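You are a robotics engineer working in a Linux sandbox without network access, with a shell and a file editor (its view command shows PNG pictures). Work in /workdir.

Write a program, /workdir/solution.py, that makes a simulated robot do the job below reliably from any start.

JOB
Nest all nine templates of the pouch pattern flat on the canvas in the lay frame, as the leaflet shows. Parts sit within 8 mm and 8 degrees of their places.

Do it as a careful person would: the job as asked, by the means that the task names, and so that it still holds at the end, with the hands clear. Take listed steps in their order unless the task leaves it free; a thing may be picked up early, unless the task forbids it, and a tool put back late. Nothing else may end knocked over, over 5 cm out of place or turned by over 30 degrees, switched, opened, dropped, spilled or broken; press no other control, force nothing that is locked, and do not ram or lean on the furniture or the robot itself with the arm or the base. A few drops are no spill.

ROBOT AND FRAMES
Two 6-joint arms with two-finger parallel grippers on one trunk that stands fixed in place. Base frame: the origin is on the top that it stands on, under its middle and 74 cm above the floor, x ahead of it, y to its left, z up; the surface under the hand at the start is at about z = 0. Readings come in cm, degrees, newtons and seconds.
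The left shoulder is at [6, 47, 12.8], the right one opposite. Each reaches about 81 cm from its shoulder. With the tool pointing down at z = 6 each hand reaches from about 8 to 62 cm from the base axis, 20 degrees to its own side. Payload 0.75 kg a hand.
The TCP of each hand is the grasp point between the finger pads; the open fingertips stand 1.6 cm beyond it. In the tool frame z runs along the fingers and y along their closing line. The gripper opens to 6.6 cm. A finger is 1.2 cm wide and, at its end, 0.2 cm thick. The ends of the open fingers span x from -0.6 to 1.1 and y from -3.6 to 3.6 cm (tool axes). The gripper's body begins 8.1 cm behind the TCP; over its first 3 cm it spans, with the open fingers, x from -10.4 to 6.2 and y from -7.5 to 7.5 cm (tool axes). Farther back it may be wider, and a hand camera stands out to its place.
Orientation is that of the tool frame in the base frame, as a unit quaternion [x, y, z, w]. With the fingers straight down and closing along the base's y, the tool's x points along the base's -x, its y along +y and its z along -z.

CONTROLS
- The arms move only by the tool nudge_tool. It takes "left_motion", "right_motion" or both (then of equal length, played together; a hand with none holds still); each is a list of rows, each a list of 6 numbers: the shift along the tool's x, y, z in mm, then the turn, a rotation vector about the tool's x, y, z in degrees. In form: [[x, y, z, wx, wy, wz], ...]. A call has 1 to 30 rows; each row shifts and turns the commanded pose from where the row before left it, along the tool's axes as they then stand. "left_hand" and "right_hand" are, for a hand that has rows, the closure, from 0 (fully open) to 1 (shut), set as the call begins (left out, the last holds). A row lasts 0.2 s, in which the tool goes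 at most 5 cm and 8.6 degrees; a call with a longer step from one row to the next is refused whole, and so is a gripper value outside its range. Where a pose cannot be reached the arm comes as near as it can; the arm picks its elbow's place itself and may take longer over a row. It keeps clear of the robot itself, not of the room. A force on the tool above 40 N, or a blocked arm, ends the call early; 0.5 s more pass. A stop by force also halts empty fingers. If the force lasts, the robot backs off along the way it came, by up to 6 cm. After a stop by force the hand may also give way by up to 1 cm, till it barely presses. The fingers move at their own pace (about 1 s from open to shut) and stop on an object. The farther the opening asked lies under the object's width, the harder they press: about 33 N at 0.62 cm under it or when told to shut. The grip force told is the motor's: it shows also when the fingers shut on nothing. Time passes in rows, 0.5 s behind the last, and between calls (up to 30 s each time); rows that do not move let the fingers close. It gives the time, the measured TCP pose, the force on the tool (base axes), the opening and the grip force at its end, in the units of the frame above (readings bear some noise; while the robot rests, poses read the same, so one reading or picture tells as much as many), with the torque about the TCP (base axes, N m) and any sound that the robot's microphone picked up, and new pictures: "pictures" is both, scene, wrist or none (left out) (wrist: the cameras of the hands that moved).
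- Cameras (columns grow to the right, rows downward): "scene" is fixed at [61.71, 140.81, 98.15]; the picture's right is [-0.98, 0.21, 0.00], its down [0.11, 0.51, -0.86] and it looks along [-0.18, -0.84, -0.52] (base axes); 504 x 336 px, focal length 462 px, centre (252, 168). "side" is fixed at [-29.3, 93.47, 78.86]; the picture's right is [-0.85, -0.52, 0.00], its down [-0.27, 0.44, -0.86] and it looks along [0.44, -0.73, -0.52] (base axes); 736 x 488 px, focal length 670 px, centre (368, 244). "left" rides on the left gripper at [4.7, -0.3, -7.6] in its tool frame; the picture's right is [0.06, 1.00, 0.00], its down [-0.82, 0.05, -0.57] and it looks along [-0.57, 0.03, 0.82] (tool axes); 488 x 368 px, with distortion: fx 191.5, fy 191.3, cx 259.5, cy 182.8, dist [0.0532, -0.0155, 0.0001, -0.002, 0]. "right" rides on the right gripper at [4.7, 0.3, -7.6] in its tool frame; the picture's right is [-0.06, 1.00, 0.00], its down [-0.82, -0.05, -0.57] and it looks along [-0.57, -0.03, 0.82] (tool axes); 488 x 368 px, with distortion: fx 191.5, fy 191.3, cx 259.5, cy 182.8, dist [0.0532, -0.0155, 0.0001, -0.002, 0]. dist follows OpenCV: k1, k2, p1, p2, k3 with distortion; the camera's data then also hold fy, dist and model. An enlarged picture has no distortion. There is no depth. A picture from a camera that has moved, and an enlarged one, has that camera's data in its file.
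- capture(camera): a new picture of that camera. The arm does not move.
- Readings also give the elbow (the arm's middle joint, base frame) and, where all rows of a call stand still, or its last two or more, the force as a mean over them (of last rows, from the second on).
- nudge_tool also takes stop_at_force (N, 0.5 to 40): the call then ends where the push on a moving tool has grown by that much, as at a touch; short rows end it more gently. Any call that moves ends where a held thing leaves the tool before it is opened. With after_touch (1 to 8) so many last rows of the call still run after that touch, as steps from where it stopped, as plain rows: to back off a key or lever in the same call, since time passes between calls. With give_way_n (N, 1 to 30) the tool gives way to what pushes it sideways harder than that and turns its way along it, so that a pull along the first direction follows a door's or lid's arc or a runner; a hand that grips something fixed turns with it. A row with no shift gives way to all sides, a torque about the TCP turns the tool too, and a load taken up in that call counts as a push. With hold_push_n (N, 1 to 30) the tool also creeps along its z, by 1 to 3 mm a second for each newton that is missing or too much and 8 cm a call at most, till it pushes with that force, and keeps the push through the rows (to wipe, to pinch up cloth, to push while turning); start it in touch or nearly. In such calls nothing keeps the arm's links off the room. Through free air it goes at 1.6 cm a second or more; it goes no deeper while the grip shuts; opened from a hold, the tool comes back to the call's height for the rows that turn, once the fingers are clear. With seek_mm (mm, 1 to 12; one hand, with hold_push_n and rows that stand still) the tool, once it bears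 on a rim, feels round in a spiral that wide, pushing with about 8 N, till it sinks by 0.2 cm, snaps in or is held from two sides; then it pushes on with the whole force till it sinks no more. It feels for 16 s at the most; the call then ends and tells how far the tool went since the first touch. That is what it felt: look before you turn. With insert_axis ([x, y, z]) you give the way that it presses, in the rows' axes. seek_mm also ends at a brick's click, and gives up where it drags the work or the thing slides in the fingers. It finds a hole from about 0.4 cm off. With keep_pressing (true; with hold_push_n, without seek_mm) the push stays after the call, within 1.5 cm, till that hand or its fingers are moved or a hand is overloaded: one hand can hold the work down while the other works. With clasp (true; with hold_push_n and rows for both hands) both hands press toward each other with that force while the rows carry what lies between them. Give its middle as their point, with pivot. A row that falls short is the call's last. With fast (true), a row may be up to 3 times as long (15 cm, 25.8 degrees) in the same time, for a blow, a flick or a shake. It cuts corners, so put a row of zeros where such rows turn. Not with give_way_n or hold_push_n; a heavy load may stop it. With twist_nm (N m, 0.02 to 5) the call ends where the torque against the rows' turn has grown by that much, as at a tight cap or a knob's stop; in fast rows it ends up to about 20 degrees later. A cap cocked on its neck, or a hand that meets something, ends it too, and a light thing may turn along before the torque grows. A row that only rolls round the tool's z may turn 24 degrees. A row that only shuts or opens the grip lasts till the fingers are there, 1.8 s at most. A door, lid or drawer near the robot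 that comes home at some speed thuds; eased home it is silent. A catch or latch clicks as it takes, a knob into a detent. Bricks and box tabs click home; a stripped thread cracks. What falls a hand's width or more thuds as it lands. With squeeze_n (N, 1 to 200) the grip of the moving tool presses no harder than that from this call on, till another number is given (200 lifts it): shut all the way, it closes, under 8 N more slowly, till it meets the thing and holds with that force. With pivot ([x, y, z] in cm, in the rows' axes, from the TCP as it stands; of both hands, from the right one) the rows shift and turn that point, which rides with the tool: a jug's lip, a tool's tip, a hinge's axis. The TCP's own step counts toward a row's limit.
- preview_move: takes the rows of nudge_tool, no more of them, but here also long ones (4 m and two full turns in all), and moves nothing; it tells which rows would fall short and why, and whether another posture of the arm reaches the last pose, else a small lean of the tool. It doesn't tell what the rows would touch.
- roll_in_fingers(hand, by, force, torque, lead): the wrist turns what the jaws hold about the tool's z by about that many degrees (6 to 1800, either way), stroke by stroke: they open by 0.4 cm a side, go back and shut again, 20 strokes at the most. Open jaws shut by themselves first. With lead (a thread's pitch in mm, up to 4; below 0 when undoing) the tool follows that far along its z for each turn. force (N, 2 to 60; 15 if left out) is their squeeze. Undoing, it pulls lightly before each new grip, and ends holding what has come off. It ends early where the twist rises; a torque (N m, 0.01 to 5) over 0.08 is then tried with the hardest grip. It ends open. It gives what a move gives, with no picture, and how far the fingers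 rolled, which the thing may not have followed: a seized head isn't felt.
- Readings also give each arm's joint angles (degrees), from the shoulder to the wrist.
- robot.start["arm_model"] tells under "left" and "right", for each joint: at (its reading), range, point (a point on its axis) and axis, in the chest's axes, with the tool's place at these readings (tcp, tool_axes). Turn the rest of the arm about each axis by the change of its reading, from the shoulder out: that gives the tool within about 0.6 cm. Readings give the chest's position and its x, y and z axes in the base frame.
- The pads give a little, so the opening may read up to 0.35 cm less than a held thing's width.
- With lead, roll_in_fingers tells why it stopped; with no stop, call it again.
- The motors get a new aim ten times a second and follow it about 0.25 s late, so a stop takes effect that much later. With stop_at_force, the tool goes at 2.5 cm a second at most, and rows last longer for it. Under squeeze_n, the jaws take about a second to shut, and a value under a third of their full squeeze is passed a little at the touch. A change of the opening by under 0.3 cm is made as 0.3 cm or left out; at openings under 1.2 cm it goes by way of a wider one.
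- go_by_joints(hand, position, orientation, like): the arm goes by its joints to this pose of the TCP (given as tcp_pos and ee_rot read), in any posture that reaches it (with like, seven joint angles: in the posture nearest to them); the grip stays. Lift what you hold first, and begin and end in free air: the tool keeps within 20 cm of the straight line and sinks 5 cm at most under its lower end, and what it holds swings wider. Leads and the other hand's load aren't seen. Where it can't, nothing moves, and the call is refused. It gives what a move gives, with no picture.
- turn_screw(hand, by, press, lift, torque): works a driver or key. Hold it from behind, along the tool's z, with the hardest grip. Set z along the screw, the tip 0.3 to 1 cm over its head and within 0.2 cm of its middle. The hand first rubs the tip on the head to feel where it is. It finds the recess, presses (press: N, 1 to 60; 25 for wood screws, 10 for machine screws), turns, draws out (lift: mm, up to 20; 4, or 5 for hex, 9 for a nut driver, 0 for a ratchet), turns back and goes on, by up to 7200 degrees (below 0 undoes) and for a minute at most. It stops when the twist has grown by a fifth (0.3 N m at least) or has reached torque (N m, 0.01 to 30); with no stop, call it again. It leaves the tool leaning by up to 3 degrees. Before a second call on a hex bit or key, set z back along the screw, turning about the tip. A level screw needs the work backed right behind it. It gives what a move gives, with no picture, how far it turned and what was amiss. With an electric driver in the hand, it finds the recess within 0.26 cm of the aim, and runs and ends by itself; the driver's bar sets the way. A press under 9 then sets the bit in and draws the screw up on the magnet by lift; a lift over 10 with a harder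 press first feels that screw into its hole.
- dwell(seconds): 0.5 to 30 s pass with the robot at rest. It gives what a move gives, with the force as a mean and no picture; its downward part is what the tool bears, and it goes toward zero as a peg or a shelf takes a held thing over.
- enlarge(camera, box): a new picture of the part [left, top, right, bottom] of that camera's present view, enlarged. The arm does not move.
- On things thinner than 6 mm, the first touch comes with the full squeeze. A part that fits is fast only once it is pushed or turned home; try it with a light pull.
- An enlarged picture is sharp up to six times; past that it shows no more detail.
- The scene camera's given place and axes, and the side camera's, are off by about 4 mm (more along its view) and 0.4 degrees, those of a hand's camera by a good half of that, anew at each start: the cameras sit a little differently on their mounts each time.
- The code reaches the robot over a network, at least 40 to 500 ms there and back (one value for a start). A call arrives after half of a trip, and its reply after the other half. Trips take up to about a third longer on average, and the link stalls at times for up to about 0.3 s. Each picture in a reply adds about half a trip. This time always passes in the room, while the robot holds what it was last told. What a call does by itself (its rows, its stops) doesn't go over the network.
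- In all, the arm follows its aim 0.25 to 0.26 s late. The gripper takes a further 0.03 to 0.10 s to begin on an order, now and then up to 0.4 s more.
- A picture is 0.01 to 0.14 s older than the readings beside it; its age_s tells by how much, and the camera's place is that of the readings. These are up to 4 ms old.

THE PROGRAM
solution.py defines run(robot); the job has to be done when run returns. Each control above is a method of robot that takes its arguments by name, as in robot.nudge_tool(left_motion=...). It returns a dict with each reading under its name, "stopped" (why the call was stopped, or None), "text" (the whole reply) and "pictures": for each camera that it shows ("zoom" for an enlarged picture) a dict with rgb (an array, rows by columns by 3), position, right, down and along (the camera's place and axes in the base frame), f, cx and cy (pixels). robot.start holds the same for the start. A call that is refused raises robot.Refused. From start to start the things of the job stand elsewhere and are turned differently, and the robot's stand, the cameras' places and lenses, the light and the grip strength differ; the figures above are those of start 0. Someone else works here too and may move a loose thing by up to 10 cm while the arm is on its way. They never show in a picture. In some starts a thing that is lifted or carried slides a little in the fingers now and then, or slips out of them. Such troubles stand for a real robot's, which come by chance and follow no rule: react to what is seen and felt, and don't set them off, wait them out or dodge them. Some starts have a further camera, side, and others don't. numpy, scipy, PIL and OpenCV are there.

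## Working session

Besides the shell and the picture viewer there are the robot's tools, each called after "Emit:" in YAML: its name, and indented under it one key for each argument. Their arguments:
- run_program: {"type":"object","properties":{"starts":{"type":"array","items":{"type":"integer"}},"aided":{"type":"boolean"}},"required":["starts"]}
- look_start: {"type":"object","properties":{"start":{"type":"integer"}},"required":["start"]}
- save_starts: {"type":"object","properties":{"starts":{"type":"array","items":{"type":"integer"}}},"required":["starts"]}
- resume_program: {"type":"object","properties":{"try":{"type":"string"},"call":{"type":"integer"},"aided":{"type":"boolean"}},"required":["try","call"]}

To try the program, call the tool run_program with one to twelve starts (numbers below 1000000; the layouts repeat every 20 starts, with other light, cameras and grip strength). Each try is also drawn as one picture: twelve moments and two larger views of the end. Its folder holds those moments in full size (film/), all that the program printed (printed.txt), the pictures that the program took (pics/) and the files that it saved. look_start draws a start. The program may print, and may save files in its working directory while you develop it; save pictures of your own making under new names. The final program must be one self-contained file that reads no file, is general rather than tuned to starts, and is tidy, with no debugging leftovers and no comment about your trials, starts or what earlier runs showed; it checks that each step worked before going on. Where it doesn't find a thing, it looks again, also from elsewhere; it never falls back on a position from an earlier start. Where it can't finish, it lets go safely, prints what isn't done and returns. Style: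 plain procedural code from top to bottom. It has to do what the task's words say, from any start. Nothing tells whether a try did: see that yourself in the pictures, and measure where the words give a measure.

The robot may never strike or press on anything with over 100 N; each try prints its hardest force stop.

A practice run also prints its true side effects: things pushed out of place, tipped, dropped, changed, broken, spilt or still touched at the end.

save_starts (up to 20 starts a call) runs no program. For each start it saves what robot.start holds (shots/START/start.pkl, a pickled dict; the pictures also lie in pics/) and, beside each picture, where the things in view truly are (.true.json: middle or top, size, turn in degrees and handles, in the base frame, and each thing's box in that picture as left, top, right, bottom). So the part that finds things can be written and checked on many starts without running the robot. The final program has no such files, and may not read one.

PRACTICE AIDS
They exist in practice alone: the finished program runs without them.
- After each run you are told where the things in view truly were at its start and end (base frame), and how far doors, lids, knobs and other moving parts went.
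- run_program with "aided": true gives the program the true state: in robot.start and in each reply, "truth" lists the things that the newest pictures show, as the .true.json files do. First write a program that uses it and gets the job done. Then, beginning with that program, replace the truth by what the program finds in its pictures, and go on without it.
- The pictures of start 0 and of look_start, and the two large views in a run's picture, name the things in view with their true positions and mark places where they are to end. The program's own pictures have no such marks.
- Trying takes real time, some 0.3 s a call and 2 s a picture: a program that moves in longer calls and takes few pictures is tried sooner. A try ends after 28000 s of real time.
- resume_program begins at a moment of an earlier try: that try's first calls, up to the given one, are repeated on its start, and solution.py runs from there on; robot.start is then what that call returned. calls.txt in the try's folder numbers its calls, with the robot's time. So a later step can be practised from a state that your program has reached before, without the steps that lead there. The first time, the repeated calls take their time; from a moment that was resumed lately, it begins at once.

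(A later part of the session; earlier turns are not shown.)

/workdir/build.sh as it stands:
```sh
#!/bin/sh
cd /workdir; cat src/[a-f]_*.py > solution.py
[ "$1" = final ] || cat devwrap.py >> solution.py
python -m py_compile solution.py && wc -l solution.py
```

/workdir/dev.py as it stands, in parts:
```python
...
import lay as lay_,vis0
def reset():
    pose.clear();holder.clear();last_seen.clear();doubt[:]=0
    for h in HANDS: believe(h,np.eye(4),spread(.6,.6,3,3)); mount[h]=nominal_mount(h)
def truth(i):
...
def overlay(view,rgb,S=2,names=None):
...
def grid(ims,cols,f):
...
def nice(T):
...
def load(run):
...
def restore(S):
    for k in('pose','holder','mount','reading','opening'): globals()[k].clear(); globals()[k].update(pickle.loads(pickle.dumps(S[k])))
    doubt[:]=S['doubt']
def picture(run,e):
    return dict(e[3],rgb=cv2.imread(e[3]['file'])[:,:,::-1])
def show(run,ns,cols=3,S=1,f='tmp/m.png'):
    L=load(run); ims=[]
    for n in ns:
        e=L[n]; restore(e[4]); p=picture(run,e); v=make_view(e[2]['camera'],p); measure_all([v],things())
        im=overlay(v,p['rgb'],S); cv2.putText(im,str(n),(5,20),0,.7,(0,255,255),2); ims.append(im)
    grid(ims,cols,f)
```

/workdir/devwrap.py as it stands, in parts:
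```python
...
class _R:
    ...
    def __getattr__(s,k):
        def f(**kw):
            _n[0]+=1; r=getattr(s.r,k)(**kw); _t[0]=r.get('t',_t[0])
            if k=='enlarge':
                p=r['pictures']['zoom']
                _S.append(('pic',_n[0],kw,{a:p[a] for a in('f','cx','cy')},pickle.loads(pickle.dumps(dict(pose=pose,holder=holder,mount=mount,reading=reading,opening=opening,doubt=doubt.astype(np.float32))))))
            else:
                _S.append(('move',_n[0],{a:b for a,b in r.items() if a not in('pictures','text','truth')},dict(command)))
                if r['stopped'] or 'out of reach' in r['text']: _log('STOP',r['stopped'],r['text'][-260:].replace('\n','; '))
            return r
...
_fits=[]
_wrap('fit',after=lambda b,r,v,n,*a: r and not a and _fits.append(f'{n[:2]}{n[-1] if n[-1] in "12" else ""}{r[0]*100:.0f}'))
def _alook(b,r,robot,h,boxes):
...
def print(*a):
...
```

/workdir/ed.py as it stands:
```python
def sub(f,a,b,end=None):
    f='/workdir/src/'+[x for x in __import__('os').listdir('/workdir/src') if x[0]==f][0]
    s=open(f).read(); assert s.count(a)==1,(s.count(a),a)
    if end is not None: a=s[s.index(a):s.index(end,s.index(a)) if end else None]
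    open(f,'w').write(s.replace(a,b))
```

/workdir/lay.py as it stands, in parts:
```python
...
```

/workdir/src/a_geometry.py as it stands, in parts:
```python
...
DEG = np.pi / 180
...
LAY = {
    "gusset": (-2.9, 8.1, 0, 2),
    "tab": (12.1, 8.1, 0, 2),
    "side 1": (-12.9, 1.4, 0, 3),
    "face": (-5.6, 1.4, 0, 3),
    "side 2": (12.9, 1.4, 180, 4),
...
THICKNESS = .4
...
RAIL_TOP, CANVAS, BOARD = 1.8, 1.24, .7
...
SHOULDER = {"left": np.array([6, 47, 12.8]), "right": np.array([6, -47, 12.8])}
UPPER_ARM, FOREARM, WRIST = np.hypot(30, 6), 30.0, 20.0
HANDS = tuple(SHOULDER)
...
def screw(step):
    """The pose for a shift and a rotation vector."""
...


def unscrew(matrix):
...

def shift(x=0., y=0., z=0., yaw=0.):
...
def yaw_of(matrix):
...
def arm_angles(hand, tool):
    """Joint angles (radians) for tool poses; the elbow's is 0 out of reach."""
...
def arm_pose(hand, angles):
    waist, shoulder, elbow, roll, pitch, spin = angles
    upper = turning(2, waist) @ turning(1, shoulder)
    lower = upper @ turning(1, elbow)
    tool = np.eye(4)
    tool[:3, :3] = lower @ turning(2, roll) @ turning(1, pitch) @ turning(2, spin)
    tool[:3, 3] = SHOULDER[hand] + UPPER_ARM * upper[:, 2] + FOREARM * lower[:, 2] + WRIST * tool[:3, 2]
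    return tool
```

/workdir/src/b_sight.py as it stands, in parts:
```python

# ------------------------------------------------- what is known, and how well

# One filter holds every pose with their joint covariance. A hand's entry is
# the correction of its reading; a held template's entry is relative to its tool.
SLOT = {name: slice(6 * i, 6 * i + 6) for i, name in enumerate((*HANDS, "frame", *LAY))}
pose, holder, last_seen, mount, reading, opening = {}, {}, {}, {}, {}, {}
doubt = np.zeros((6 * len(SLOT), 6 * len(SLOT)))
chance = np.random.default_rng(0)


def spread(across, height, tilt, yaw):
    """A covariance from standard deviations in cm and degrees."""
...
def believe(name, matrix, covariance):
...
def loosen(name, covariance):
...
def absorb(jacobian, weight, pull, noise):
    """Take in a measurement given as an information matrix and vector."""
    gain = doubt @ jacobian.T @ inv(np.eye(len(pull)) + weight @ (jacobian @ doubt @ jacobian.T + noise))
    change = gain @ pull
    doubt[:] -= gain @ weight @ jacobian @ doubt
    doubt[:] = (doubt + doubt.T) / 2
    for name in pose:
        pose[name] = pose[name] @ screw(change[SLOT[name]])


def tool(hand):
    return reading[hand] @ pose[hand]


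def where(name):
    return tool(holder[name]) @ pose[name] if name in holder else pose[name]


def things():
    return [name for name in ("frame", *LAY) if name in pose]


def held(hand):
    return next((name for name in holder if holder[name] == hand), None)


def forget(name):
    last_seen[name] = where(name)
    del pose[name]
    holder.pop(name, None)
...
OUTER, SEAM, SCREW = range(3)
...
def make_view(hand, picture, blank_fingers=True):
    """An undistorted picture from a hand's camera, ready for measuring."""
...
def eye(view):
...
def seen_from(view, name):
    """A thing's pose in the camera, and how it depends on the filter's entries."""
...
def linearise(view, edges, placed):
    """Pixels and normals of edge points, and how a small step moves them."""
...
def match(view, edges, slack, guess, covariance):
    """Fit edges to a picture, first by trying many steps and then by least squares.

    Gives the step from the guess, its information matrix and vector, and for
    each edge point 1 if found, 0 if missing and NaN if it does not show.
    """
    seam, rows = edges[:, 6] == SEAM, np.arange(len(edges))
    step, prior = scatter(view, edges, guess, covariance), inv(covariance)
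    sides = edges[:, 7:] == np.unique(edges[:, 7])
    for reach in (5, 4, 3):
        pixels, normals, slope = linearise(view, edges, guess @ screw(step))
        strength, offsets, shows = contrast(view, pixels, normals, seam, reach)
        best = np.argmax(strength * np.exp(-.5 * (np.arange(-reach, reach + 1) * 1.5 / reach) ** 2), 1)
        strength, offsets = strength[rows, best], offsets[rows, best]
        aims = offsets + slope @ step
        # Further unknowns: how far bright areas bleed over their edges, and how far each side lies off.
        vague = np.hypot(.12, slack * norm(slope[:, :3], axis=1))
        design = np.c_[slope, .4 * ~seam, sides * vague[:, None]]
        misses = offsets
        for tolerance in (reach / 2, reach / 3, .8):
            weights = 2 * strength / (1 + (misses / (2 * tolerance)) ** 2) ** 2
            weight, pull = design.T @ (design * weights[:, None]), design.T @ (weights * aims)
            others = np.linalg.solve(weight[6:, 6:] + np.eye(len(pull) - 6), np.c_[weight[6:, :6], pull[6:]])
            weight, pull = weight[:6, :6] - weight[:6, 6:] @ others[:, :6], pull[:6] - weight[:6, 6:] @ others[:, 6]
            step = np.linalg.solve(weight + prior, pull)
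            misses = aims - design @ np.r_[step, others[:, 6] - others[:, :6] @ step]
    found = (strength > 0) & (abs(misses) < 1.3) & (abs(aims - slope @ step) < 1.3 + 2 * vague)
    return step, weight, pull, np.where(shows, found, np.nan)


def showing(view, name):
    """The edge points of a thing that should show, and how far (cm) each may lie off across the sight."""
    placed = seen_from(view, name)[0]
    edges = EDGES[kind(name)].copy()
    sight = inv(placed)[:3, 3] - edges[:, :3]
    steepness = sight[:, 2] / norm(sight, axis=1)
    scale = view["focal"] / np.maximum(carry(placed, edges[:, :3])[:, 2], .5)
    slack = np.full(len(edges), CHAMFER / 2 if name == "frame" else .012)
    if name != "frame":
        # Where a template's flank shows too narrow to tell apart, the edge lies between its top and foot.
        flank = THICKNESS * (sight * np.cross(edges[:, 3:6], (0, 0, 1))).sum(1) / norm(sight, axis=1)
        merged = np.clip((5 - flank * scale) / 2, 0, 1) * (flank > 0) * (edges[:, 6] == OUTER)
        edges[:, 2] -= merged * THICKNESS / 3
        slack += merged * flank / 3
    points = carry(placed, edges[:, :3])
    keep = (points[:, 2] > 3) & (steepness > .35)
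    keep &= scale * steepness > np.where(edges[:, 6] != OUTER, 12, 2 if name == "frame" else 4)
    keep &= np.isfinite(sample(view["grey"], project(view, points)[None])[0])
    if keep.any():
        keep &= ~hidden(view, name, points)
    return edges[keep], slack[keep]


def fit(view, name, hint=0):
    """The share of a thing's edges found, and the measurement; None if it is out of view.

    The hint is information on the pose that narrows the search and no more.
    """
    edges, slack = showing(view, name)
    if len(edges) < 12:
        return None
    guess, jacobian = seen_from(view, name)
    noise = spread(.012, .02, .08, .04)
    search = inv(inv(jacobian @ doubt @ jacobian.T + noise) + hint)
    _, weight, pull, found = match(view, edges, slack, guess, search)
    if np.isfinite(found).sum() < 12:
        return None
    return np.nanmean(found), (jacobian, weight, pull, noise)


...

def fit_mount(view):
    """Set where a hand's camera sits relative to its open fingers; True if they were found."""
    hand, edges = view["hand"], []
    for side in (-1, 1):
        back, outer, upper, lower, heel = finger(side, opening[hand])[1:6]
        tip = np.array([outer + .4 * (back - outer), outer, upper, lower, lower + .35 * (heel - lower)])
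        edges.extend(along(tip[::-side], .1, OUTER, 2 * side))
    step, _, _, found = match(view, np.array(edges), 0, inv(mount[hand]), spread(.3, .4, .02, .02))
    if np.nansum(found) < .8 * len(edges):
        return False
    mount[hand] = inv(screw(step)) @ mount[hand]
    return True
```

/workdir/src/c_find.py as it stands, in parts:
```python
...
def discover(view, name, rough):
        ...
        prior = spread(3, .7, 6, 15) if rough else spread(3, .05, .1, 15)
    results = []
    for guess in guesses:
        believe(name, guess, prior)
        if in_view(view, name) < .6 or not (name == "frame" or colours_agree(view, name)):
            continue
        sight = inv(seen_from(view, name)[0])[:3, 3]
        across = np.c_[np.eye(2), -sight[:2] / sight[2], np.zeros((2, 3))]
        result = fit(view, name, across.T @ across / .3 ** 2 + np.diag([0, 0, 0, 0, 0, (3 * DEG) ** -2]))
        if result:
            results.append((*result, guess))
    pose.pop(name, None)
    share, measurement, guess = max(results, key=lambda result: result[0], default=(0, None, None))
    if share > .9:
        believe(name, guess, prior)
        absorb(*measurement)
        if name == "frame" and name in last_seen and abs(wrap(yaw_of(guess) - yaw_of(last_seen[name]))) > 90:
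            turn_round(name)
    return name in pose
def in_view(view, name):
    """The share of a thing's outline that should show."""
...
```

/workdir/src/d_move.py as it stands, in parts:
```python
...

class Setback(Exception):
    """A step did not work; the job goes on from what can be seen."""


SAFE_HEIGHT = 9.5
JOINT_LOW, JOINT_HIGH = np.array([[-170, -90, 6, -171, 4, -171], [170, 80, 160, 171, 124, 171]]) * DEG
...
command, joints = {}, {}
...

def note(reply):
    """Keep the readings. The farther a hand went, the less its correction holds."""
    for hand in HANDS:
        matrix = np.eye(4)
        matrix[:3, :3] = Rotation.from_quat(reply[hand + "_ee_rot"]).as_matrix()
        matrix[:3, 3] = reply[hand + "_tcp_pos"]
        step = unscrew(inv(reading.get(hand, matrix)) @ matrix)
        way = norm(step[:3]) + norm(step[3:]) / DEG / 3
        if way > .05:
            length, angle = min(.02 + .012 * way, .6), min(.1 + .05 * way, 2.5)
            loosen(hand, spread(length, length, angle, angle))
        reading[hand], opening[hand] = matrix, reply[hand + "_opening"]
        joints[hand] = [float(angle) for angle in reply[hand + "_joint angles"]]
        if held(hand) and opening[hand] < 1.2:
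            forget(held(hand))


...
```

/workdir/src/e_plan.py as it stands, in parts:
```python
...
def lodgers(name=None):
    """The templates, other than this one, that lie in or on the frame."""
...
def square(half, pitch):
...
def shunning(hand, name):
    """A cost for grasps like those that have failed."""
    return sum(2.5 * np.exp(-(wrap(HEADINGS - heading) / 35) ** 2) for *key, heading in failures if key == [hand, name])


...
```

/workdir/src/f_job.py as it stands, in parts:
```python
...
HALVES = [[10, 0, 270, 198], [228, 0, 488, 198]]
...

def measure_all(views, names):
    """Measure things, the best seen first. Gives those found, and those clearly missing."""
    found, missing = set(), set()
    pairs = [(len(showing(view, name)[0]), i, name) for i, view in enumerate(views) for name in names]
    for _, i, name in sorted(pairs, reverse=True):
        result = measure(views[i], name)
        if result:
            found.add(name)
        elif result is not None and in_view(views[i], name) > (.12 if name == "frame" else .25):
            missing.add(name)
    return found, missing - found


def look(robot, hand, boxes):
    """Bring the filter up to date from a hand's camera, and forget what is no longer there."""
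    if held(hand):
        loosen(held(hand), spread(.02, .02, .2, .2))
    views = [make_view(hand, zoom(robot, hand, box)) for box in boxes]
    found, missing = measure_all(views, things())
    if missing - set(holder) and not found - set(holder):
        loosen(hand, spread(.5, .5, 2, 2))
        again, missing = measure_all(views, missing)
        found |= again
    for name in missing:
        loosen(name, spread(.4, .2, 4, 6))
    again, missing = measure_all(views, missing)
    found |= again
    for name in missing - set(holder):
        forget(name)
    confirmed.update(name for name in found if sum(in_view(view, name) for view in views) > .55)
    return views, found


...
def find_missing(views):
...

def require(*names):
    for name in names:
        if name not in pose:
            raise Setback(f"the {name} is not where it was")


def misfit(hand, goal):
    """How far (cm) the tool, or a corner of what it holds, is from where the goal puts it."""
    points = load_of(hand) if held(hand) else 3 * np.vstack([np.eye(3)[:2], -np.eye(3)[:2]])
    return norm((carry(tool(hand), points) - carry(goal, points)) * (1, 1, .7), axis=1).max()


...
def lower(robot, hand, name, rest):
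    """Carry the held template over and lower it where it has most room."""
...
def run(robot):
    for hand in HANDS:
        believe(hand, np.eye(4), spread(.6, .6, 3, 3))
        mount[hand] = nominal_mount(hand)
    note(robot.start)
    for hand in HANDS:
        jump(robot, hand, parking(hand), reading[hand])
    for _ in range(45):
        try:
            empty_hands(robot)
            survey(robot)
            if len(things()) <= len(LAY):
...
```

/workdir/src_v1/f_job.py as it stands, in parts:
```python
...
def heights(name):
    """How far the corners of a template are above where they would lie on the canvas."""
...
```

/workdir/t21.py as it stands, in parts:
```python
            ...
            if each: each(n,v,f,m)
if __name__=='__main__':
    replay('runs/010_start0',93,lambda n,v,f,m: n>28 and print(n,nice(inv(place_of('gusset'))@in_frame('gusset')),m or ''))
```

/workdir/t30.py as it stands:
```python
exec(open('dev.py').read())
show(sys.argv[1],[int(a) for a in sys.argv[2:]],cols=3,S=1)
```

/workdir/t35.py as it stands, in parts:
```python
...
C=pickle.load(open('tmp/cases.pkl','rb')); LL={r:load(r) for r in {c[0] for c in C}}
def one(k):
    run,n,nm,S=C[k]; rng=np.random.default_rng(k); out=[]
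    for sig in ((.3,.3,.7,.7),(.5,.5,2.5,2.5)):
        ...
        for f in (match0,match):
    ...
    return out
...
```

```bash
cd /workdir && cat > t35b.py <<'E'
src=open('t35.py').read(); exec(src[:src.index('def one(k)')])
FS=[globals()[a] for a in sys.argv[1:]]
def one(k,reps=4):
    run,n,nm,S=C[k]; rng=np.random.default_rng(k); out=[]
    restore(pickle.loads(S)); e=LL[run][n]; h=e[2]['camera']; v=make_view(h,picture(run,e)); ref=seen_from(v,nm)[0]; e0=showing(v,nm)[0]; sref=fit(v,nm)[0]
    for sig in ((.3,.3,.7,.7),(.5,.5,2.5,2.5)):
      for rep in range(reps):
        restore(pickle.loads(S))
        cov=spread(*sig); doubt[:]=0; believe(h,pose[h]@screw(np.sqrt(np.diag(cov))*rng.standard_normal(6)),cov)
        edges,slack=showing(v,nm); guess,J=seen_from(v,nm); P=J@doubt@J.T+spread(.012,.02,.08,.04)
        for f in FS:
            if len(edges)<12: out+=[np.nan]*4; continue
            t0=time.time(); step,W,_,found=f(v,edges,slack,guess,P); dt=time.time()-t0
            px,nr,sl=linearise(v,e0,ref); err=abs(((linearise(v,e0,guess@screw(step))[0]-px)*nr).sum(1))
            err=err/np.maximum(1,np.sqrt((sl@inv(W+inv(P))*sl).sum(1)))
            out+=[np.percentile(err,98),np.nanmean(found),dt,sref]
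    return np.reshape(out,(2,reps,len(FS),4))
import multiprocessing as mp
with mp.Pool(2) as p: o=np.array(p.map(one,range(len(C))))
for j,f in enumerate(FS):
  for w in (0,1):
    e,s,t,sr=np.moveaxis(o[:,w,:,j],-1,0); bad=e>3
    print(f.__name__,'wide' if w else 'narrow','bad',bad.sum(),'acc',(bad&(s>.85)).sum(),'of',e.size,'t %.3f'%np.nanmean(t),[(C[k][0][-1],C[k][1],C[k][2][:2],int(bad[k].sum())) for k in np.where(bad.sum(1)>1)[0]])
E
OMP_NUM_THREADS=1 timeout 570 python t35b.py match0 match
```

```text
match0 narrow bad 11 acc 7 of 312 t 0.015 [('0', 79, 'fr', 3)]
match0 wide bad 30 acc 21 of 312 t 0.022 [('0', 79, 'fr', 3), ('0', 206, 'fr', 2), ('0', 236, 'fr', 3), ('1', 46, 'fr', 2), ('1', 77, 'fr', 2), ('1', 196, 'fr', 3), ('5', 680, 'fr', 2), ('5', 698, 'fr', 2), ('5', 921, 'gu', 2)]
match narrow bad 9 acc 9 of 312 t 0.010 [('0', 79, 'fr', 3)]
match wide bad 19 acc 12 of 312 t 0.016 [('0', 79, 'fr', 2), ('0', 236, 'fr', 3), ('1', 46, 'fr', 2)]
```

```bash
cd /workdir && cat > t36.py <<'E'
src=open('t35.py').read(); exec(src[:src.index('def one(k)')])
ims=[]
for r,nn in (('0',79),('0',236),('1',46)):
    run,n,nm,S=[c for c in C if c[0][-1]==r and c[1]==nn and c[2]=='frame'][0]
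    restore(pickle.loads(S)); e=LL[run][n]; h=e[2]['camera']; p=picture(run,e); v=make_view(h,p); ref=seen_from(v,nm)[0]; e0=showing(v,nm)[0]
    ims.append(overlay(v,p['rgb'],1,['frame']))
    for rep in range(30):
        restore(pickle.loads(S)); cov=spread(.5,.5,2,2); doubt[:]=0; believe(h,pose[h]@screw(np.sqrt(np.diag(cov))*chance.standard_normal(6)),cov)
        edges,slack=showing(v,nm); guess,J=seen_from(v,nm); P=J@doubt@J.T+spread(.012,.02,.08,.04)
        step,W,pl,found=match(v,edges,slack,guess,P); px,nr,sl=linearise(v,e0,ref); err=abs(((linearise(v,e0,guess@screw(step))[0]-px)*nr).sum(1))
        if np.percentile(err,98)>4: absorb(J,W,pl,spread(.012,.02,.08,.04)); break
    ims.append(overlay(v,p['rgb'],1,['frame']))
grid(ims[::2]+ims[1::2],3,'tmp/m.png')
E
python t36.py
```

```text
(no output)
```

View /workdir/tmp/m.png

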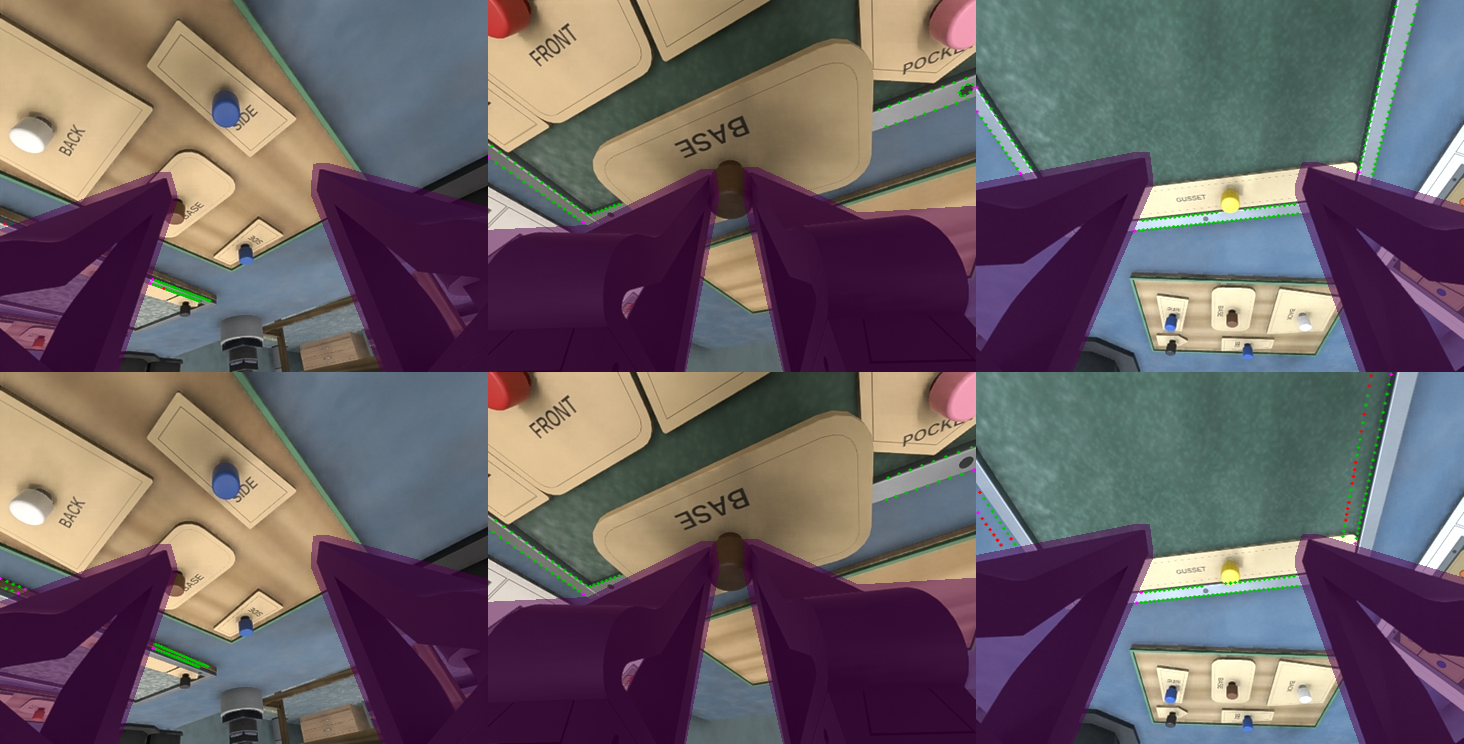

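```bash
cd /workdir && cat > /tmp/e.py <<'E'
exec(open('/workdir/ed.py').read())
sub('b','found = (strength > 0) & (abs(misses) < 1.3) &','found = (strength > 0) & (abs(misses) < 1) &')
sub('b','12, 2 if name == "frame" else 4)','12, 3 if name == "frame" else 4)')
sub('b','def fit(view, name, hint=0):','''def fit(view, name, hint=0, tries=3):
    """The share of a thing's edges found, whether the search was wide, and the measurement.

    None if too little of it is in view. The hint is information on the pose
    that narrows the search and no more.
    """
    edges, slack = showing(view, name)
    guess, jacobian = seen_from(view, name)
    noise = spread(.012, .02, .08, .04)
    search = inv(inv(jacobian @ doubt @ jacobian.T + noise) + hint)
    pixels, _, slope = linearise(view, edges, guess)
    run = np.cumsum(np.minimum(norm(np.diff(pixels, axis=0, prepend=-9), axis=1), 4.01)) // 4
    apart = (np.diff(run, prepend=-1) > 0) | (edges[:, 6] == SCREW)
    if apart.sum() < 12:
        return None
    edges, slack, wide = edges[apart], slack[apart], np.median(((slope @ search) * slope).sum(1)) > 3 ** 2
    best = None
    for _ in range(tries if wide else 1):
        _, weight, pull, found = match(view, edges, slack, guess, search)
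        shows = np.isfinite(found)
        if shows.sum() >= (30 if wide else 12):
            outer = found[shows & (edges[:, 6] == OUTER)]
            share = max(found[shows].mean(), outer.mean() if len(outer) >= 30 else 0)
            if best is None or share > best[0]:
                best = share, wide, (jacobian, weight, pull, noise)
            if share > .97:
                break
    return best


''','def fit_mount(')
sub('c','''        result = fit(view, name, across.T @ across / .3 ** 2 + np.diag([0, 0, 0, 0, 0, (3 * DEG) ** -2]))
        if result:
            results.append((*result, guess))''','''        result = fit(view, name, across.T @ across / .3 ** 2 + np.diag([0, 0, 0, 0, 0, (3 * DEG) ** -2]), 2)
        if result:
            results.append((result[0], result[2], guess))''')
sub('f','def measure_all(views, names):','''def measure_all(views, names):
    """Measure things: sure fits first, which narrow the search for the rest. Gives those found and those missing."""
    found, missing = set(), set()
    pairs = sorted(((len(showing(view, name)[0]), i, name) for i, view in enumerate(views) for name in names), reverse=True)
    for final in (False, True):
        for pair in list(pairs):
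            _, i, name = pair
            result = fit(views[i], name)
            if result and result[0] >= ((.85 if result[1] else .7) if final else .93):
                absorb(*result[2])
                found.add(name)
                pairs.remove(pair)
            elif result and final and in_view(views[i], name) > .25:
                missing.add(name)
    return found, missing - found


''','def look(')
# joint offsets
sub('b','''# One filter holds''','''# One filter holds every pose with their joint covariance. A hand's entry is
# the correction of its reading, which changes with the posture by the offsets
# of its joints. A held template's entry is relative to its tool.
SLOT = {name: slice(6 * i, 6 * i + 6) for i, name in enumerate((*HANDS, "frame", *LAY, "left arm", "right arm"))}
pose = Sightings()
holder, last_seen, mount, reading, opening = {}, {}, {}, {}, {}
joint_offsets = {hand: np.zeros(6) for hand in HANDS}
''','doubt = np.zeros(')
sub('b','''# ------------------------------------------------- what is known, and how well
''','''# ------------------------------------------------- what is known, and how well

class Setback(Exception):
    """A step did not work; the job goes on from what can be seen."""


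class Sightings(dict):
    def __missing__(self, name):
        raise Setback(f"the {name} is not where it was")

''')
sub('d','class Setback(Exception):','','SAFE_HEIGHT = ')
sub('b','''        pose[name] = pose[name] @ screw(change[SLOT[name]])
''','''        pose[name] = pose[name] @ screw(change[SLOT[name]])
    for hand in HANDS:
        joint_offsets[hand] += change[SLOT[hand + " arm"]]


def drift(hand, before, after):
    """Carry a hand's correction from one reading to the next; the farther apart, the less it holds."""
    step = unscrew(inv(before) @ after)
    way = norm(step[:3]) + norm(step[3:]) / DEG / 3
    if way < .05:
        return
    change, spreading = leverage(hand, after) - leverage(hand, before), np.eye(len(doubt))
    pose[hand] = pose[hand] @ screw(change @ joint_offsets[hand])
    spreading[SLOT[hand], SLOT[hand + " arm"]] = change
    doubt[:] = spreading @ doubt @ spreading.T
    length, angle = min(.02 + .01 * way, .25), min(.1 + .025 * way, .6)
    loosen(hand, spread(length, length, angle, angle))
    if way > 15:
        # The fingertips stay within some millimetres of where they are read.
        weight = np.eye(3) / .7 ** 2
        absorb(np.eye(len(doubt))[SLOT[hand]][:3], weight, -weight @ pose[hand][:3, 3], 0)
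''')
sub('a','''    tool[:3, 3] = SHOULDER[hand] + UPPER_ARM * upper[:, 2] + FOREARM * lower[:, 2] + WRIST * tool[:3, 2]
    return tool
''','''    tool[:3, 3] = SHOULDER[hand] + UPPER_ARM * upper[:, 2] + FOREARM * lower[:, 2] + WRIST * tool[:3, 2]
    return tool


def leverage(hand, tool):
    """How a turn of each joint moves the tool, in the tool's axes."""
    angles = arm_angles(hand, tool)
    back = inv(arm_pose(hand, angles))
    return np.transpose([unscrew(back @ arm_pose(hand, angles + nudge)) for nudge in 1e-4 * np.eye(6)]) / 1e-4
''')
sub('d','def note(reply):','''def note(reply):
    """Keep the readings, and notice when a template has slipped out."""
    for hand in HANDS:
        matrix = np.eye(4)
        matrix[:3, :3] = Rotation.from_quat(reply[hand + "_ee_rot"]).as_matrix()
        matrix[:3, 3] = reply[hand + "_tcp_pos"]
        drift(hand, reading.get(hand, matrix), matrix)
''','        reading[hand], opening[hand] = matrix')
sub('f','''        believe(hand, np.eye(4), spread(.6, .6, 3, 3))
''','''        believe(hand, np.eye(4), spread(.5, .5, 2.5, 3))
        loosen(hand + " arm", np.diag(np.square(np.array([1, .7, 1, 2, 2, 0]) * DEG)))
''')
sub('f','def require(*names):','','def misfit(')
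s=open('/workdir/src/f_job.py').read()
import re
s=re.sub(r' *require\(.*\)\n','',s); open('/workdir/src/f_job.py','w').write(s)
E
python /tmp/e.py; grep -n "measure(" src/*; sed -i 's/def reset():/def reset():\n    for h in HANDS: joint_offsets[h][:]=0/; s/for h in HANDS: believe(h,np.eye(4),spread(.6,.6,3,3)); mount/for h in HANDS: believe(h,np.eye(4),spread(.5,.5,2.5,3)); loosen(h+" arm",np.diag(np.square(np.array([1,.7,1,2,2,0])*DEG))); mount/' dev.py
python - <<'E'
s=open('/workdir/dev.py').read()
s=s.replace("    doubt[:]=S['doubt']","    doubt[:]=0; m=len(S['doubt']); doubt[:m,:m]=S['doubt']\n    for h in HANDS: joint_offsets[h][:]=S.get('joint_offsets',{}).get(h,0)")
s=s.replace("globals()[k].update(pickle.loads(pickle.dumps(S[k])))","globals()[k].update(pickle.loads(pickle.dumps(dict(S[k]))))")
open('/workdir/dev.py','w').write(s)
s=open('/workdir/devwrap.py').read()
s=s.replace("dict(pose=pose,holder","dict(pose=dict(pose),joint_offsets=joint_offsets,holder")
open('/workdir/devwrap.py','w').write(s)
E
cat > t37.py <<'E'
# replay whole runs through the present look(); prints normalised innovations and trouble
exec(open('dev.py').read())
class Rob:
    def __init__(s,run,L): s.run,s.L=run,L
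    def enlarge(s,camera,box): s.n+=1; return {'pictures':{'zoom':picture(s.run,s.L[s.n])}}
def replay(run,upto=9999,verbose=False):
    L=load(run); reset(); reading.clear(); R=Rob(run,L); n=0; out=[]; Z=[]; fits=[]; f0=fit
    def ff(v,nm,*a):
        r=f0(v,nm,*a)
        if r and not a: fits.append(f'{nm[:2]}{r[0]*100:.0f}'+'w'*int(r[1]))
        return r
    globals()['fit']=ff; last={}; cal=set()
    while n<min(upto,max(L)):
        n+=1; e=L[n]
        if e[0]=='move':
            for k in list(holder):
                if e[2][holder[k]+'_opening']>2.4:
                    W=where(k); del holder[k]
                    if 'frame' in pose and k in lodgers(): believe(k,shift(*W[:2,3],CANVAS+THICKNESS,yaw_of(W)),spread(.25,.03,.2,1.5))
                    else: del pose[k]; last_seen[k]=W
            note(e[2])
            for h in HANDS:
                if 1.35<opening[h]<2 and not held(h):
                    k=min((k for k in LAY if k in pose),key=lambda k:norm(where(k)[:2,3]-tool(h)[:2,3]))
                    believe(k,inv(tool(h))@pose[k],spread(.12,.1,1,1.5)); holder[k]=h
            continue
        h=e[2]['camera']
        if h not in cal: fit_mount(make_view(h,picture(run,e),False)); cal.add(h); continue
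        boxes=HALVES if e[2]['box']==HALVES[0] else [e[2]['box']]; R.n=n-1; n+=len(boxes)-1
        b=pose[h].copy(); before=set(pose); views,found=look(R,h,boxes)
        lost=before-set(pose)
        if not held(h): find_missing(views)
        d=nice(inv(b)@pose[h]); way=norm(reading[h][:3,3]-last.get(h,0)); last[h]=reading[h][:3,3]; Z.append((way,*d))
        s=f'{n} {h[0]} {d} '+' '.join(fits)+(f' LOST {lost}' if lost else '')
        if held(h) and 'frame' in pose and boxes is HALVES: s+=f' h {heights(held(h)).min():.2f} {heights(held(h)).max():.2f}'
        if verbose or lost or abs(d[:3]).max()>.6 or abs(d[3:]).max()>2: out.append(s)
        fits.clear()
    globals()['fit']=f0; Z=np.array(Z)
    return '\n'.join([run]+out+[f'big {np.sqrt((Z[Z[:,0]>12,1:]**2).mean(0))} small {np.sqrt((Z[Z[:,0]<12,1:]**2).mean(0))}',*(str(joint_offsets[h]/DEG) for h in HANDS)])
if __name__=='__main__':
    import multiprocessing as mp
    A=[('runs/'+a.split(':')[0],*map(int,a.split(':')[1:])) for a in sys.argv[1:]]
    with mp.Pool(2) as p:
        for s in p.starmap(replay,A): print(s)
E
OMP_NUM_THREADS=1 timeout 570 python t37.py 013_start2:216 013_start5:66:1 013_start0 013_start1 | sed 's/  */ /g'
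```

```text
runs/013_start2
8 r [-0. -0.02 0.03 2.21 0.53 -0.12] 
10 l [-0.08 -0.15 -0.13 2.81 -1.6 0.12] 
12 l [-0.04 0.01 0.02 -0.19 0.2 2.92] fr100w fa100w fl100 po100
209 l [-0. 0. 0. -0. -0. -0.] fa14 fa12 fa22w fa21w fa41w fa49w LOST {'face'}
big [0.14 0.11 0.07 0.92 0.59 0.68] small [0.07 0.08 0.04 0.16 0.11 0.11]
[ 0.44 -0.46 0.52 -1.84 -1.88 0. ]
[ 0.69 -0.17 0.68 -1.63 -2.38 0. ]
runs/013_start5
5 l [-0.02 -0.01 0.09 0.72 -0.73 -0.13] 
8 r [-0.01 0.02 -0.12 1.18 2.9 0.22] 
10 l [ 0.11 -0.02 0.04 0.29 1.18 -0.21] 
12 l [-0.06 -0.07 -0.04 0.09 0.09 0.03] fr100w fa100w fl100 gu100 po100
15 r [ 0.14 0.01 0.03 1.34 -0.95 1.14] fr100w bo100w so100 si100
18 l [ 0.01 0.06 0.02 -0.21 -0.11 -0.06] gu100w fl100 fa100 po100
20 l [ 0.01 -0.04 -0.03 -0. -0.03 0.05] gu100 fl100
24 l [-0.04 -0.01 -0.01 0.01 -0. 0. ] gu100
29 l [ 0.11 -0.03 0.09 -0.44 -0.43 -0.04] fr100w gu100w
34 l [ 0.01 0.02 -0.01 0.2 -0.07 0.03] gu100 gu100 fr83w fr98w fr83 h 0.34 0.75
40 l [-0.01 -0.01 0.02 0.04 -0.1 -0.07] gu100 gu100 fr82 fr100 fr93 h -0.08 -0.03
46 l [-0.02 -0.01 -0.03 -0.06 -0.05 0.08] fr94 fr97 gu98 gu98 h -0.08 0.03
52 l [ 0.01 0. -0.02 -0. -0.17 -0.08] fr92 fr98 gu100 gu98 fr94 h -0.08 0.02
58 l [ 0.01 0.02 -0.02 -0.09 -0.08 0.08] fr90 fr98 gu98 gu98 fr94 h -0.11 0.04
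64 l [ 0.01 0.01 -0. -0.07 -0.07 0.11] fr98 fr94 gu100 gu100 h -0.09 0.07
big [0.08 0.04 0.07 0.76 1.28 0.45] small [0.02 0.02 0.02 0.08 0.08 0.07]
[ 0.05 0.32 -0.02 -0.22 0.63 0. ]
[ 0.52 -0.28 -0.23 -2. -0.76 0. ]
runs/013_start0
8 r [ 0. -0.01 -0.05 0.98 2.1 0.1 ] 
12 l [-0.02 -0. 0.12 -0.01 -0.01 3.59] fr100w gu100w fl100 po100
48 r [ 0.03 -0.02 0. -2.31 -2.79 -1.04] si100w ta100 si100 so100
big [0.07 0.09 0.15 0.6 0.7 0.7 ] small [0.03 0.03 0.04 0.2 0.17 0.09]
[-0.02 0.16 -0.33 0.13 0.77 0. ]
[ 1.1 0.25 0.03 -2.45 -0.64 0. ]
runs/013_start1
12 l [ 0.02 -0.1 -0.01 -0.02 0.14 -2.51] fr100w fa100w fl100
big [0.07 0.06 0.07 0.32 0.39 0.48] small [0.03 0.03 0.04 0.17 0.14 0.26]
[ 0.1 -0.05 0.43 -0.26 -0.54 0. ]
[ 0.45 0.01 0.01 -1.08 -0.31 0. ]
```

```bash
cd /workdir && sed -i 's/return sum(2.5 \* np.exp/return sum(1.5 * np.exp/' src/e_plan.py && sed -i "s/{r\[0\]\*100:.0f}'))/{r[0]*100:.0f}'+'w'*int(r[1])))/" devwrap.py && ./build.sh; cat > tr.sh <<'E'
#!/bin/sh
# brief trace of runs
for r in "$@"; do echo "== $r"; grep "PICK\|PRINT\|FORGET\|SETD\|STOP\|Error" $r/trace.txt | sed 's/ [0-9]*s / /; s/PICK left/L/; s/PICK right/R/; s/ pitch /:/; s/ head .*//; s/FORGET/-/; s/PRINT/!/' | cut -c1-110 | tr '\n' ';'; echo; done
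E
chmod +x tr.sh
```

```text
1380 solution.py
```

Emit:
run_program:
  starts: [2,3,4,8,14,15]

```text
start 2: the program ran to its end; ended at 676 s after 353 calls; force stops 0; side effects: none; picture: runs/014_start2/film.png
truly, at the start (base frame, cm): lay frame middle [38.0, 7.7, 1.0], turned -91.0 degrees; gusset template middle [39.3, 49.9, 2.1], turned 1.0 degrees; tab template middle [23.7, -32.4, 2.1], turned -145.0 degrees; side template middle [35.3, -32.1, 2.1], turned -85.0 degrees; face panel template middle [49.1, 39.1, 2.1], turned 91.0 degrees; body panel template middle [42.1, -21.0, 2.1], turned -85.0 degrees; side template middle [21.4, -21.4, 2.1], turned 1.0 degrees; flap template middle [38.2, 38.9, 2.1], turned 91.0 degrees; sole panel template middle [31.0, -21.5, 2.1], turned -85.0 degrees; pocket template middle [27.9, 41.8, 2.1], turned 174.0 degrees; pouch fittings board middle [32.7, -25.2, 0.6], turned -85.0 degrees; pouch leaflet middle [61.3, 4.3, 13.3], turned -90.0 degrees; pouch parts board middle [39.4, 42.4, 0.6], turned -89.0 degrees
truly, at the end (base frame, cm): lay frame middle [38.0, 7.7, 1.0], turned -91.0 degrees; gusset template middle [46.3, 10.7, 2.6], turned -91.0 degrees; tab template middle [46.0, -4.5, 2.6], turned -92.0 degrees; side template middle [39.9, 20.4, 2.6], turned -91.0 degrees; face panel template middle [39.8, 13.5, 2.6], turned -91.0 degrees; body panel template middle [39.6, 2.5, 2.6], turned -91.0 degrees; side template middle [39.4, -4.9, 2.6], turned 89.0 degrees; flap template middle [31.6, 17.4, 2.6], turned -91.0 degrees; sole panel template middle [31.2, 5.6, 2.6], turned 89.0 degrees; pocket template middle [31.1, -3.8, 2.6], turned -91.0 degrees; pouch parts board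 middle [39.4, 42.4, 0.6], turned -89.0 degrees; pouch fittings board middle [32.7, -25.2, 0.6], turned -85.0 degrees
the side 1 is not where it was
All nine templates lie in their places.

start 3: the program ran to its end; ended at 793 s after 361 calls; force stops 0; side effects: none; picture: runs/014_start3/film.png
truly, at the start (base frame, cm): lay frame middle [28.2, 9.5, 1.0], turned 165.0 degrees; gusset template middle [33.8, 50.0, 2.1], turned -6.0 degrees; tab template middle [28.3, -36.7, 2.1], turned 4.0 degrees; side template middle [41.9, -36.6, 2.1], turned -86.0 degrees; face panel template middle [42.3, 38.1, 2.1], turned 84.0 degrees; body panel template middle [48.8, -25.5, 2.1], turned -86.0 degrees; side template middle [27.3, -25.8, 2.1], turned 4.0 degrees; flap template middle [31.4, 39.2, 2.1], turned 84.0 degrees; sole panel template middle [37.7, -26.0, 2.1], turned -86.0 degrees; pocket template middle [21.3, 37.2, 2.1], turned -55.0 degrees; pouch fittings board middle [39.4, -29.6, 0.6], turned -86.0 degrees; pouch leaflet middle [61.4, 10.7, 13.3], turned -89.0 degrees; pouch parts board middle [33.0, 42.6, 0.6], turned -96.0 degrees
truly, at the end (base frame, cm): lay frame middle [28.2, 9.5, 1.0], turned 165.0 degrees; gusset template middle [29.0, 0.7, 2.6], turned 165.0 degrees; tab template middle [14.5, 4.8, 2.6], turned 165.0 degrees; side template middle [15.5, 11.2, 2.6], turned -15.0 degrees; face panel template middle [33.6, 6.4, 2.6], turned 164.0 degrees; body panel template middle [22.8, 9.3, 2.6], turned 165.0 degrees; side template middle [40.1, 4.4, 2.6], turned 165.0 degrees; flap template middle [39.2, 13.3, 2.6], turned 165.0 degrees; sole panel template middle [28.0, 16.5, 2.6], turned -15.0 degrees;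 pocket template middle [18.7, 18.9, 2.6], turned 165.0 degrees; pouch parts board middle [33.0, 42.6, 0.6], turned -96.0 degrees; pouch fittings board middle [39.4, -29.6, 0.6], turned -86.0 degrees
the fingers missed the knob of the gusset
the gusset is not where it was
All nine templates lie in their places.

start 4: the program ran to its end; ended at 787 s after 344 calls; force stops 0; side effects: none; picture: runs/014_start4/film.png
truly, at the start (base frame, cm): lay frame middle [32.9, -1.0, 1.0], turned 175.0 degrees; gusset template middle [36.4, 44.6, 2.1], turned -7.0 degrees; tab template middle [23.3, -39.7, 2.1], turned 1.0 degrees; side template middle [36.9, -40.4, 2.1], turned -89.0 degrees; face panel template middle [44.7, 32.5, 2.1], turned 83.0 degrees; body panel template middle [44.4, -29.6, 2.1], turned -89.0 degrees; side template middle [22.8, -28.8, 2.1], turned 1.0 degrees; flap template middle [33.9, 33.8, 2.1], turned 83.0 degrees; sole panel template middle [33.3, -29.5, 2.1], turned -89.0 degrees; pocket template middle [24.2, 35.0, 2.1], turned -7.0 degrees; pouch fittings board middle [34.7, -33.3, 0.6], turned -89.0 degrees; pouch leaflet middle [66.2, 7.4, 13.3], turned -91.0 degrees; pouch parts board middle [35.5, 37.1, 0.6], turned -97.0 degrees
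truly, at the end (base frame, cm): lay frame middle [32.9, -1.0, 1.0], turned 175.0 degrees; gusset template middle [35.3, -9.5, 2.6], turned -4.0 degrees; tab template middle [20.2, -8.1, 2.6], turned 175.0 degrees; side template middle [20.2, -1.5, 2.6], turned -5.0 degrees; face panel template middle [38.6, -3.1, 2.6], turned 175.0 degrees; body panel template middle [27.6, -2.2, 2.6], turned 175.0 degrees; side template middle [45.4, -3.5, 2.6], turned 176.0 degrees; flap template middle [42.9, 5.0, 2.6], turned 175.0 degrees; sole panel template middle [31.2, 5.8, 2.6], turned -5.0 degrees; pocket template middle [21.8, 6.6, 2.6], turned 175.0 degrees; pouch parts board middle [35.5, 37.1, 0.6], turned -97.0 degrees; pouch fittings board middle [34.7, -33.3, 0.6], turned -89.0 degrees
the tab is not where it was
All nine templates lie in their places.

start 8: the program ran to its end; ended at 782 s after 429 calls; force stops 0; side effects: none; picture: runs/014_start8/film.png
truly, at the start (base frame, cm): lay frame middle [39.7, -5.5, 1.0], turned -86.0 degrees; gusset template middle [32.1, 37.2, 2.1], turned 4.0 degrees; tab template middle [31.0, -45.3, 2.1], turned 109.0 degrees; side template middle [48.1, -46.1, 2.1], turned 77.0 degrees; face panel template middle [42.5, 27.0, 2.1], turned 94.0 degrees; body panel template middle [48.0, -35.3, 2.1], turned -93.0 degrees; side template middle [26.6, -33.0, 2.1], turned -3.0 degrees; flap template middle [31.7, 26.2, 2.1], turned 94.0 degrees; sole panel template middle [36.9, -34.4, 2.1], turned -93.0 degrees; pocket template middle [21.9, 25.5, 2.1], turned 4.0 degrees; pouch fittings board middle [38.2, -38.3, 0.6], turned -93.0 degrees; pouch parts board middle [32.6, 29.8, 0.6], turned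 -86.0 degrees
truly, at the end (base frame, cm): lay frame middle [39.7, -5.5, 1.0], turned -86.0 degrees; gusset template middle [47.8, -2.1, 2.6], turned 94.0 degrees; tab template middle [48.8, -17.1, 2.6], turned -86.0 degrees; side template middle [40.5, 7.2, 2.6], turned -86.0 degrees; face panel template middle [41.0, 0.4, 2.6], turned -87.0 degrees; body panel template middle [41.7, -10.6, 2.6], turned -86.0 degrees; side template middle [42.2, -18.0, 2.6], turned 94.0 degrees; flap template middle [32.4, 3.5, 2.6], turned -86.0 degrees; sole panel template middle [33.2, -8.1, 2.6], turned 94.0 degrees; pocket template middle [33.8, -17.5, 2.6], turned -86.0 degrees; pouch fittings board middle [38.2, -38.3, 0.6], turned -93.0 degrees; pouch parts board middle [32.6, 29.8, 0.6], turned -86.0 degrees
All nine templates lie in their places.

start 14: the program ran to its end; ended at 851 s after 440 calls; force stops 0; side effects: none; picture: runs/014_start14/film.png
truly, at the start (base frame, cm): lay frame middle [32.3, -2.2, 1.0], turned -174.0 degrees; gusset template middle [32.7, 38.5, 2.1], turned 15.0 degrees; tab template middle [26.2, -40.2, 2.1], turned 2.0 degrees; side template middle [39.8, -40.6, 2.1], turned -88.0 degrees; face panel template middle [44.9, 30.3, 2.1], turned 105.0 degrees; body panel template middle [47.1, -29.7, 2.1], turned -88.0 degrees; side template middle [25.6, -29.3, 2.1], turned 2.0 degrees; flap template middle [34.3, 27.5, 2.1], turned 105.0 degrees; sole panel template middle [36.0, -29.8, 2.1], turned -88.0 degrees; pocket template middle [24.8, 25.0, 2.1], turned 15.0 degrees; pouch fittings board middle [37.5, -33.5, 0.6], turned -88.0 degrees; pouch leaflet middle [65.3, -4.2, 13.3], turned -90.0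 degrees; pouch parts board middle [34.6, 31.2, 0.6], turned -75.0 degrees
truly, at the end (base frame, cm): lay frame middle [32.3, -2.2, 1.0], turned -174.0 degrees; gusset template middle [36.0, -10.2, 2.6], turned -174.0 degrees; tab template middle [21.2, -11.7, 2.6], turned -174.0 degrees; side template middle [19.9, -5.2, 2.6], turned 6.0 degrees; face panel template middle [38.2, -3.2, 2.6], turned -173.0 degrees; body panel template middle [27.3, -4.5, 2.6], turned -174.0 degrees; side template middle [45.1, -2.5, 2.6], turned -174.0 degrees; flap template middle [40.9, 5.5, 2.6], turned -174.0 degrees; sole panel template middle [29.5, 4.1, 2.6], turned -173.0 degrees; pocket template middle [20.0, 3.1, 2.6], turned -173.0 degrees; pouch fittings board middle [37.5, -33.5, 0.6], turned -88.0 degrees; pouch parts board middle [34.6, 31.2, 0.6], turned -75.0 degrees
All nine templates lie in their places.

start 15: the program ran to its end; ended at 844 s after 422 calls; force stops 0; side effects: none; picture: runs/014_start15/film.png
truly, at the start (base frame, cm): lay frame middle [35.3, -3.6, 1.0], turned -105.0 degrees; gusset template middle [41.7, 41.4, 2.1], turned 14.0 degrees; tab template middle [26.1, -42.0, 2.1], turned 0.0 degrees; side template middle [39.7, -42.9, 2.1], turned -90.0 degrees; face panel template middle [53.8, 33.0, 2.1], turned 104.0 degrees; body panel template middle [47.4, -32.3, 2.1], turned -90.0 degrees; side template middle [25.9, -31.1, 2.1], turned 0.0 degrees; flap template middle [43.2, 30.4, 2.1], turned 104.0 degrees; sole panel template middle [36.3, -32.0, 2.1], turned -90.0 degrees; pocket template middle [33.6, 28.1, 2.1], turned 14.0 degrees; pouch fittings board middle [37.7, -35.8, 0.6], turned -90.0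 degrees; pouch leaflet middle [66.0, -5.6, 13.3], turned -88.0 degrees; pouch parts board middle [43.5, 34.1, 0.6], turned -76.0 degrees
truly, at the end (base frame, cm): lay frame middle [35.3, -3.6, 1.0], turned -105.0 degrees; gusset template middle [44.1, -3.0, 2.6], turned 75.0 degrees; tab template middle [40.1, -17.4, 2.6], turned -104.0 degrees; side template middle [40.2, 8.0, 2.6], turned -105.0 degrees; face panel template middle [38.4, 1.3, 2.6], turned -105.0 degrees; body panel template middle [35.5, -9.1, 2.6], turned -104.0 degrees; side template middle [33.5, -16.3, 2.6], turned 75.0 degrees; flap template middle [31.3, 7.3, 2.6], turned -105.0 degrees; sole panel template middle [28.3, -4.1, 2.6], turned -105.0 degrees; pocket template middle [25.9, -13.1, 2.6], turned -105.0 degrees; pouch fittings board middle [37.7, -35.8, 0.6], turned -90.0 degrees; pouch parts board middle [43.5, 34.1, 0.6], turned -76.0 degrees
the tab does not show in the fingers
All nine templates lie in their places.
```

```bash
cd /workdir; cp -r src src_v2; ./tr.sh runs/014_*
```

```text
== runs/014_start14
10 L gusset:0;36 R gusset:-8;67 R tab:0;109 R side 1:-15;140 L face:0;173 R face:0;202 R side 2:0;232 R body:-8;261 L pocket:0;295 R sole:-8;334 L flap:-8;440 ! All nine templates lie in their places.;
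== runs/014_start15
22 L gusset:-23;53 R tab:0;79 ! the tab does not show in the fingers;79 SETDOWN tab;87 - tab;92 R tab:-8;122 L face:-8;155 L face:-8;184 R side 1:0;212 L side 1:0;252 R side 2:0;282 R body:0;310 L pocket:-23;350 R sole:0;378 L flap:0;422 ! All nine templates lie in their places.;
== runs/014_start2
16 L gusset:-8;44 R tab:-15;76 R side 1:8;81 - side 1;81 ! the side 1 is not where it was;89 R side 1:8;123 L side 1:0;154 L face:-15;186 R side 2:0;217 R body:-15;247 L pocket:-8;283 R sole:-15;317 L flap:0;353 ! All nine templates lie in their places.;
== runs/014_start3
12 L gusset:-8;24 ! the fingers missed the knob of the gusset;24 L gusset:-8;34 - gusset;34 ! the gusset is not where it was;37 L gusset:-8;67 R tab:0;102 R side 1:24;143 L face:-15;198 R side 2:16;227 R body:16;254 L pocket:-8;285 R sole:31;320 L flap:0;361 ! All nine templates lie in their places.;
== runs/014_start4
10 L gusset:0;41 R gusset:-15;70 R tab:8;77 - tab;77 ! the tab is not where it was;82 R tab:-8;113 R side 1:-15;147 L face:-15;177 R side 2:0;207 R body:0;240 L pocket:-8;270 R sole:16;305 L flap:-8;344 ! All nine templates lie in their places.;
== runs/014_start8
12 L gusset:-23;43 R tab:0;86 R side 1:8;116 L side 1:8;160 L face:-15;190 R side 2:0;221 R body:-8;253 L pocket:0;284 L face:-15;324 R pocket:8;358 R sole:0;389 L flap:0;429 ! All nine templates lie in their places.;
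```

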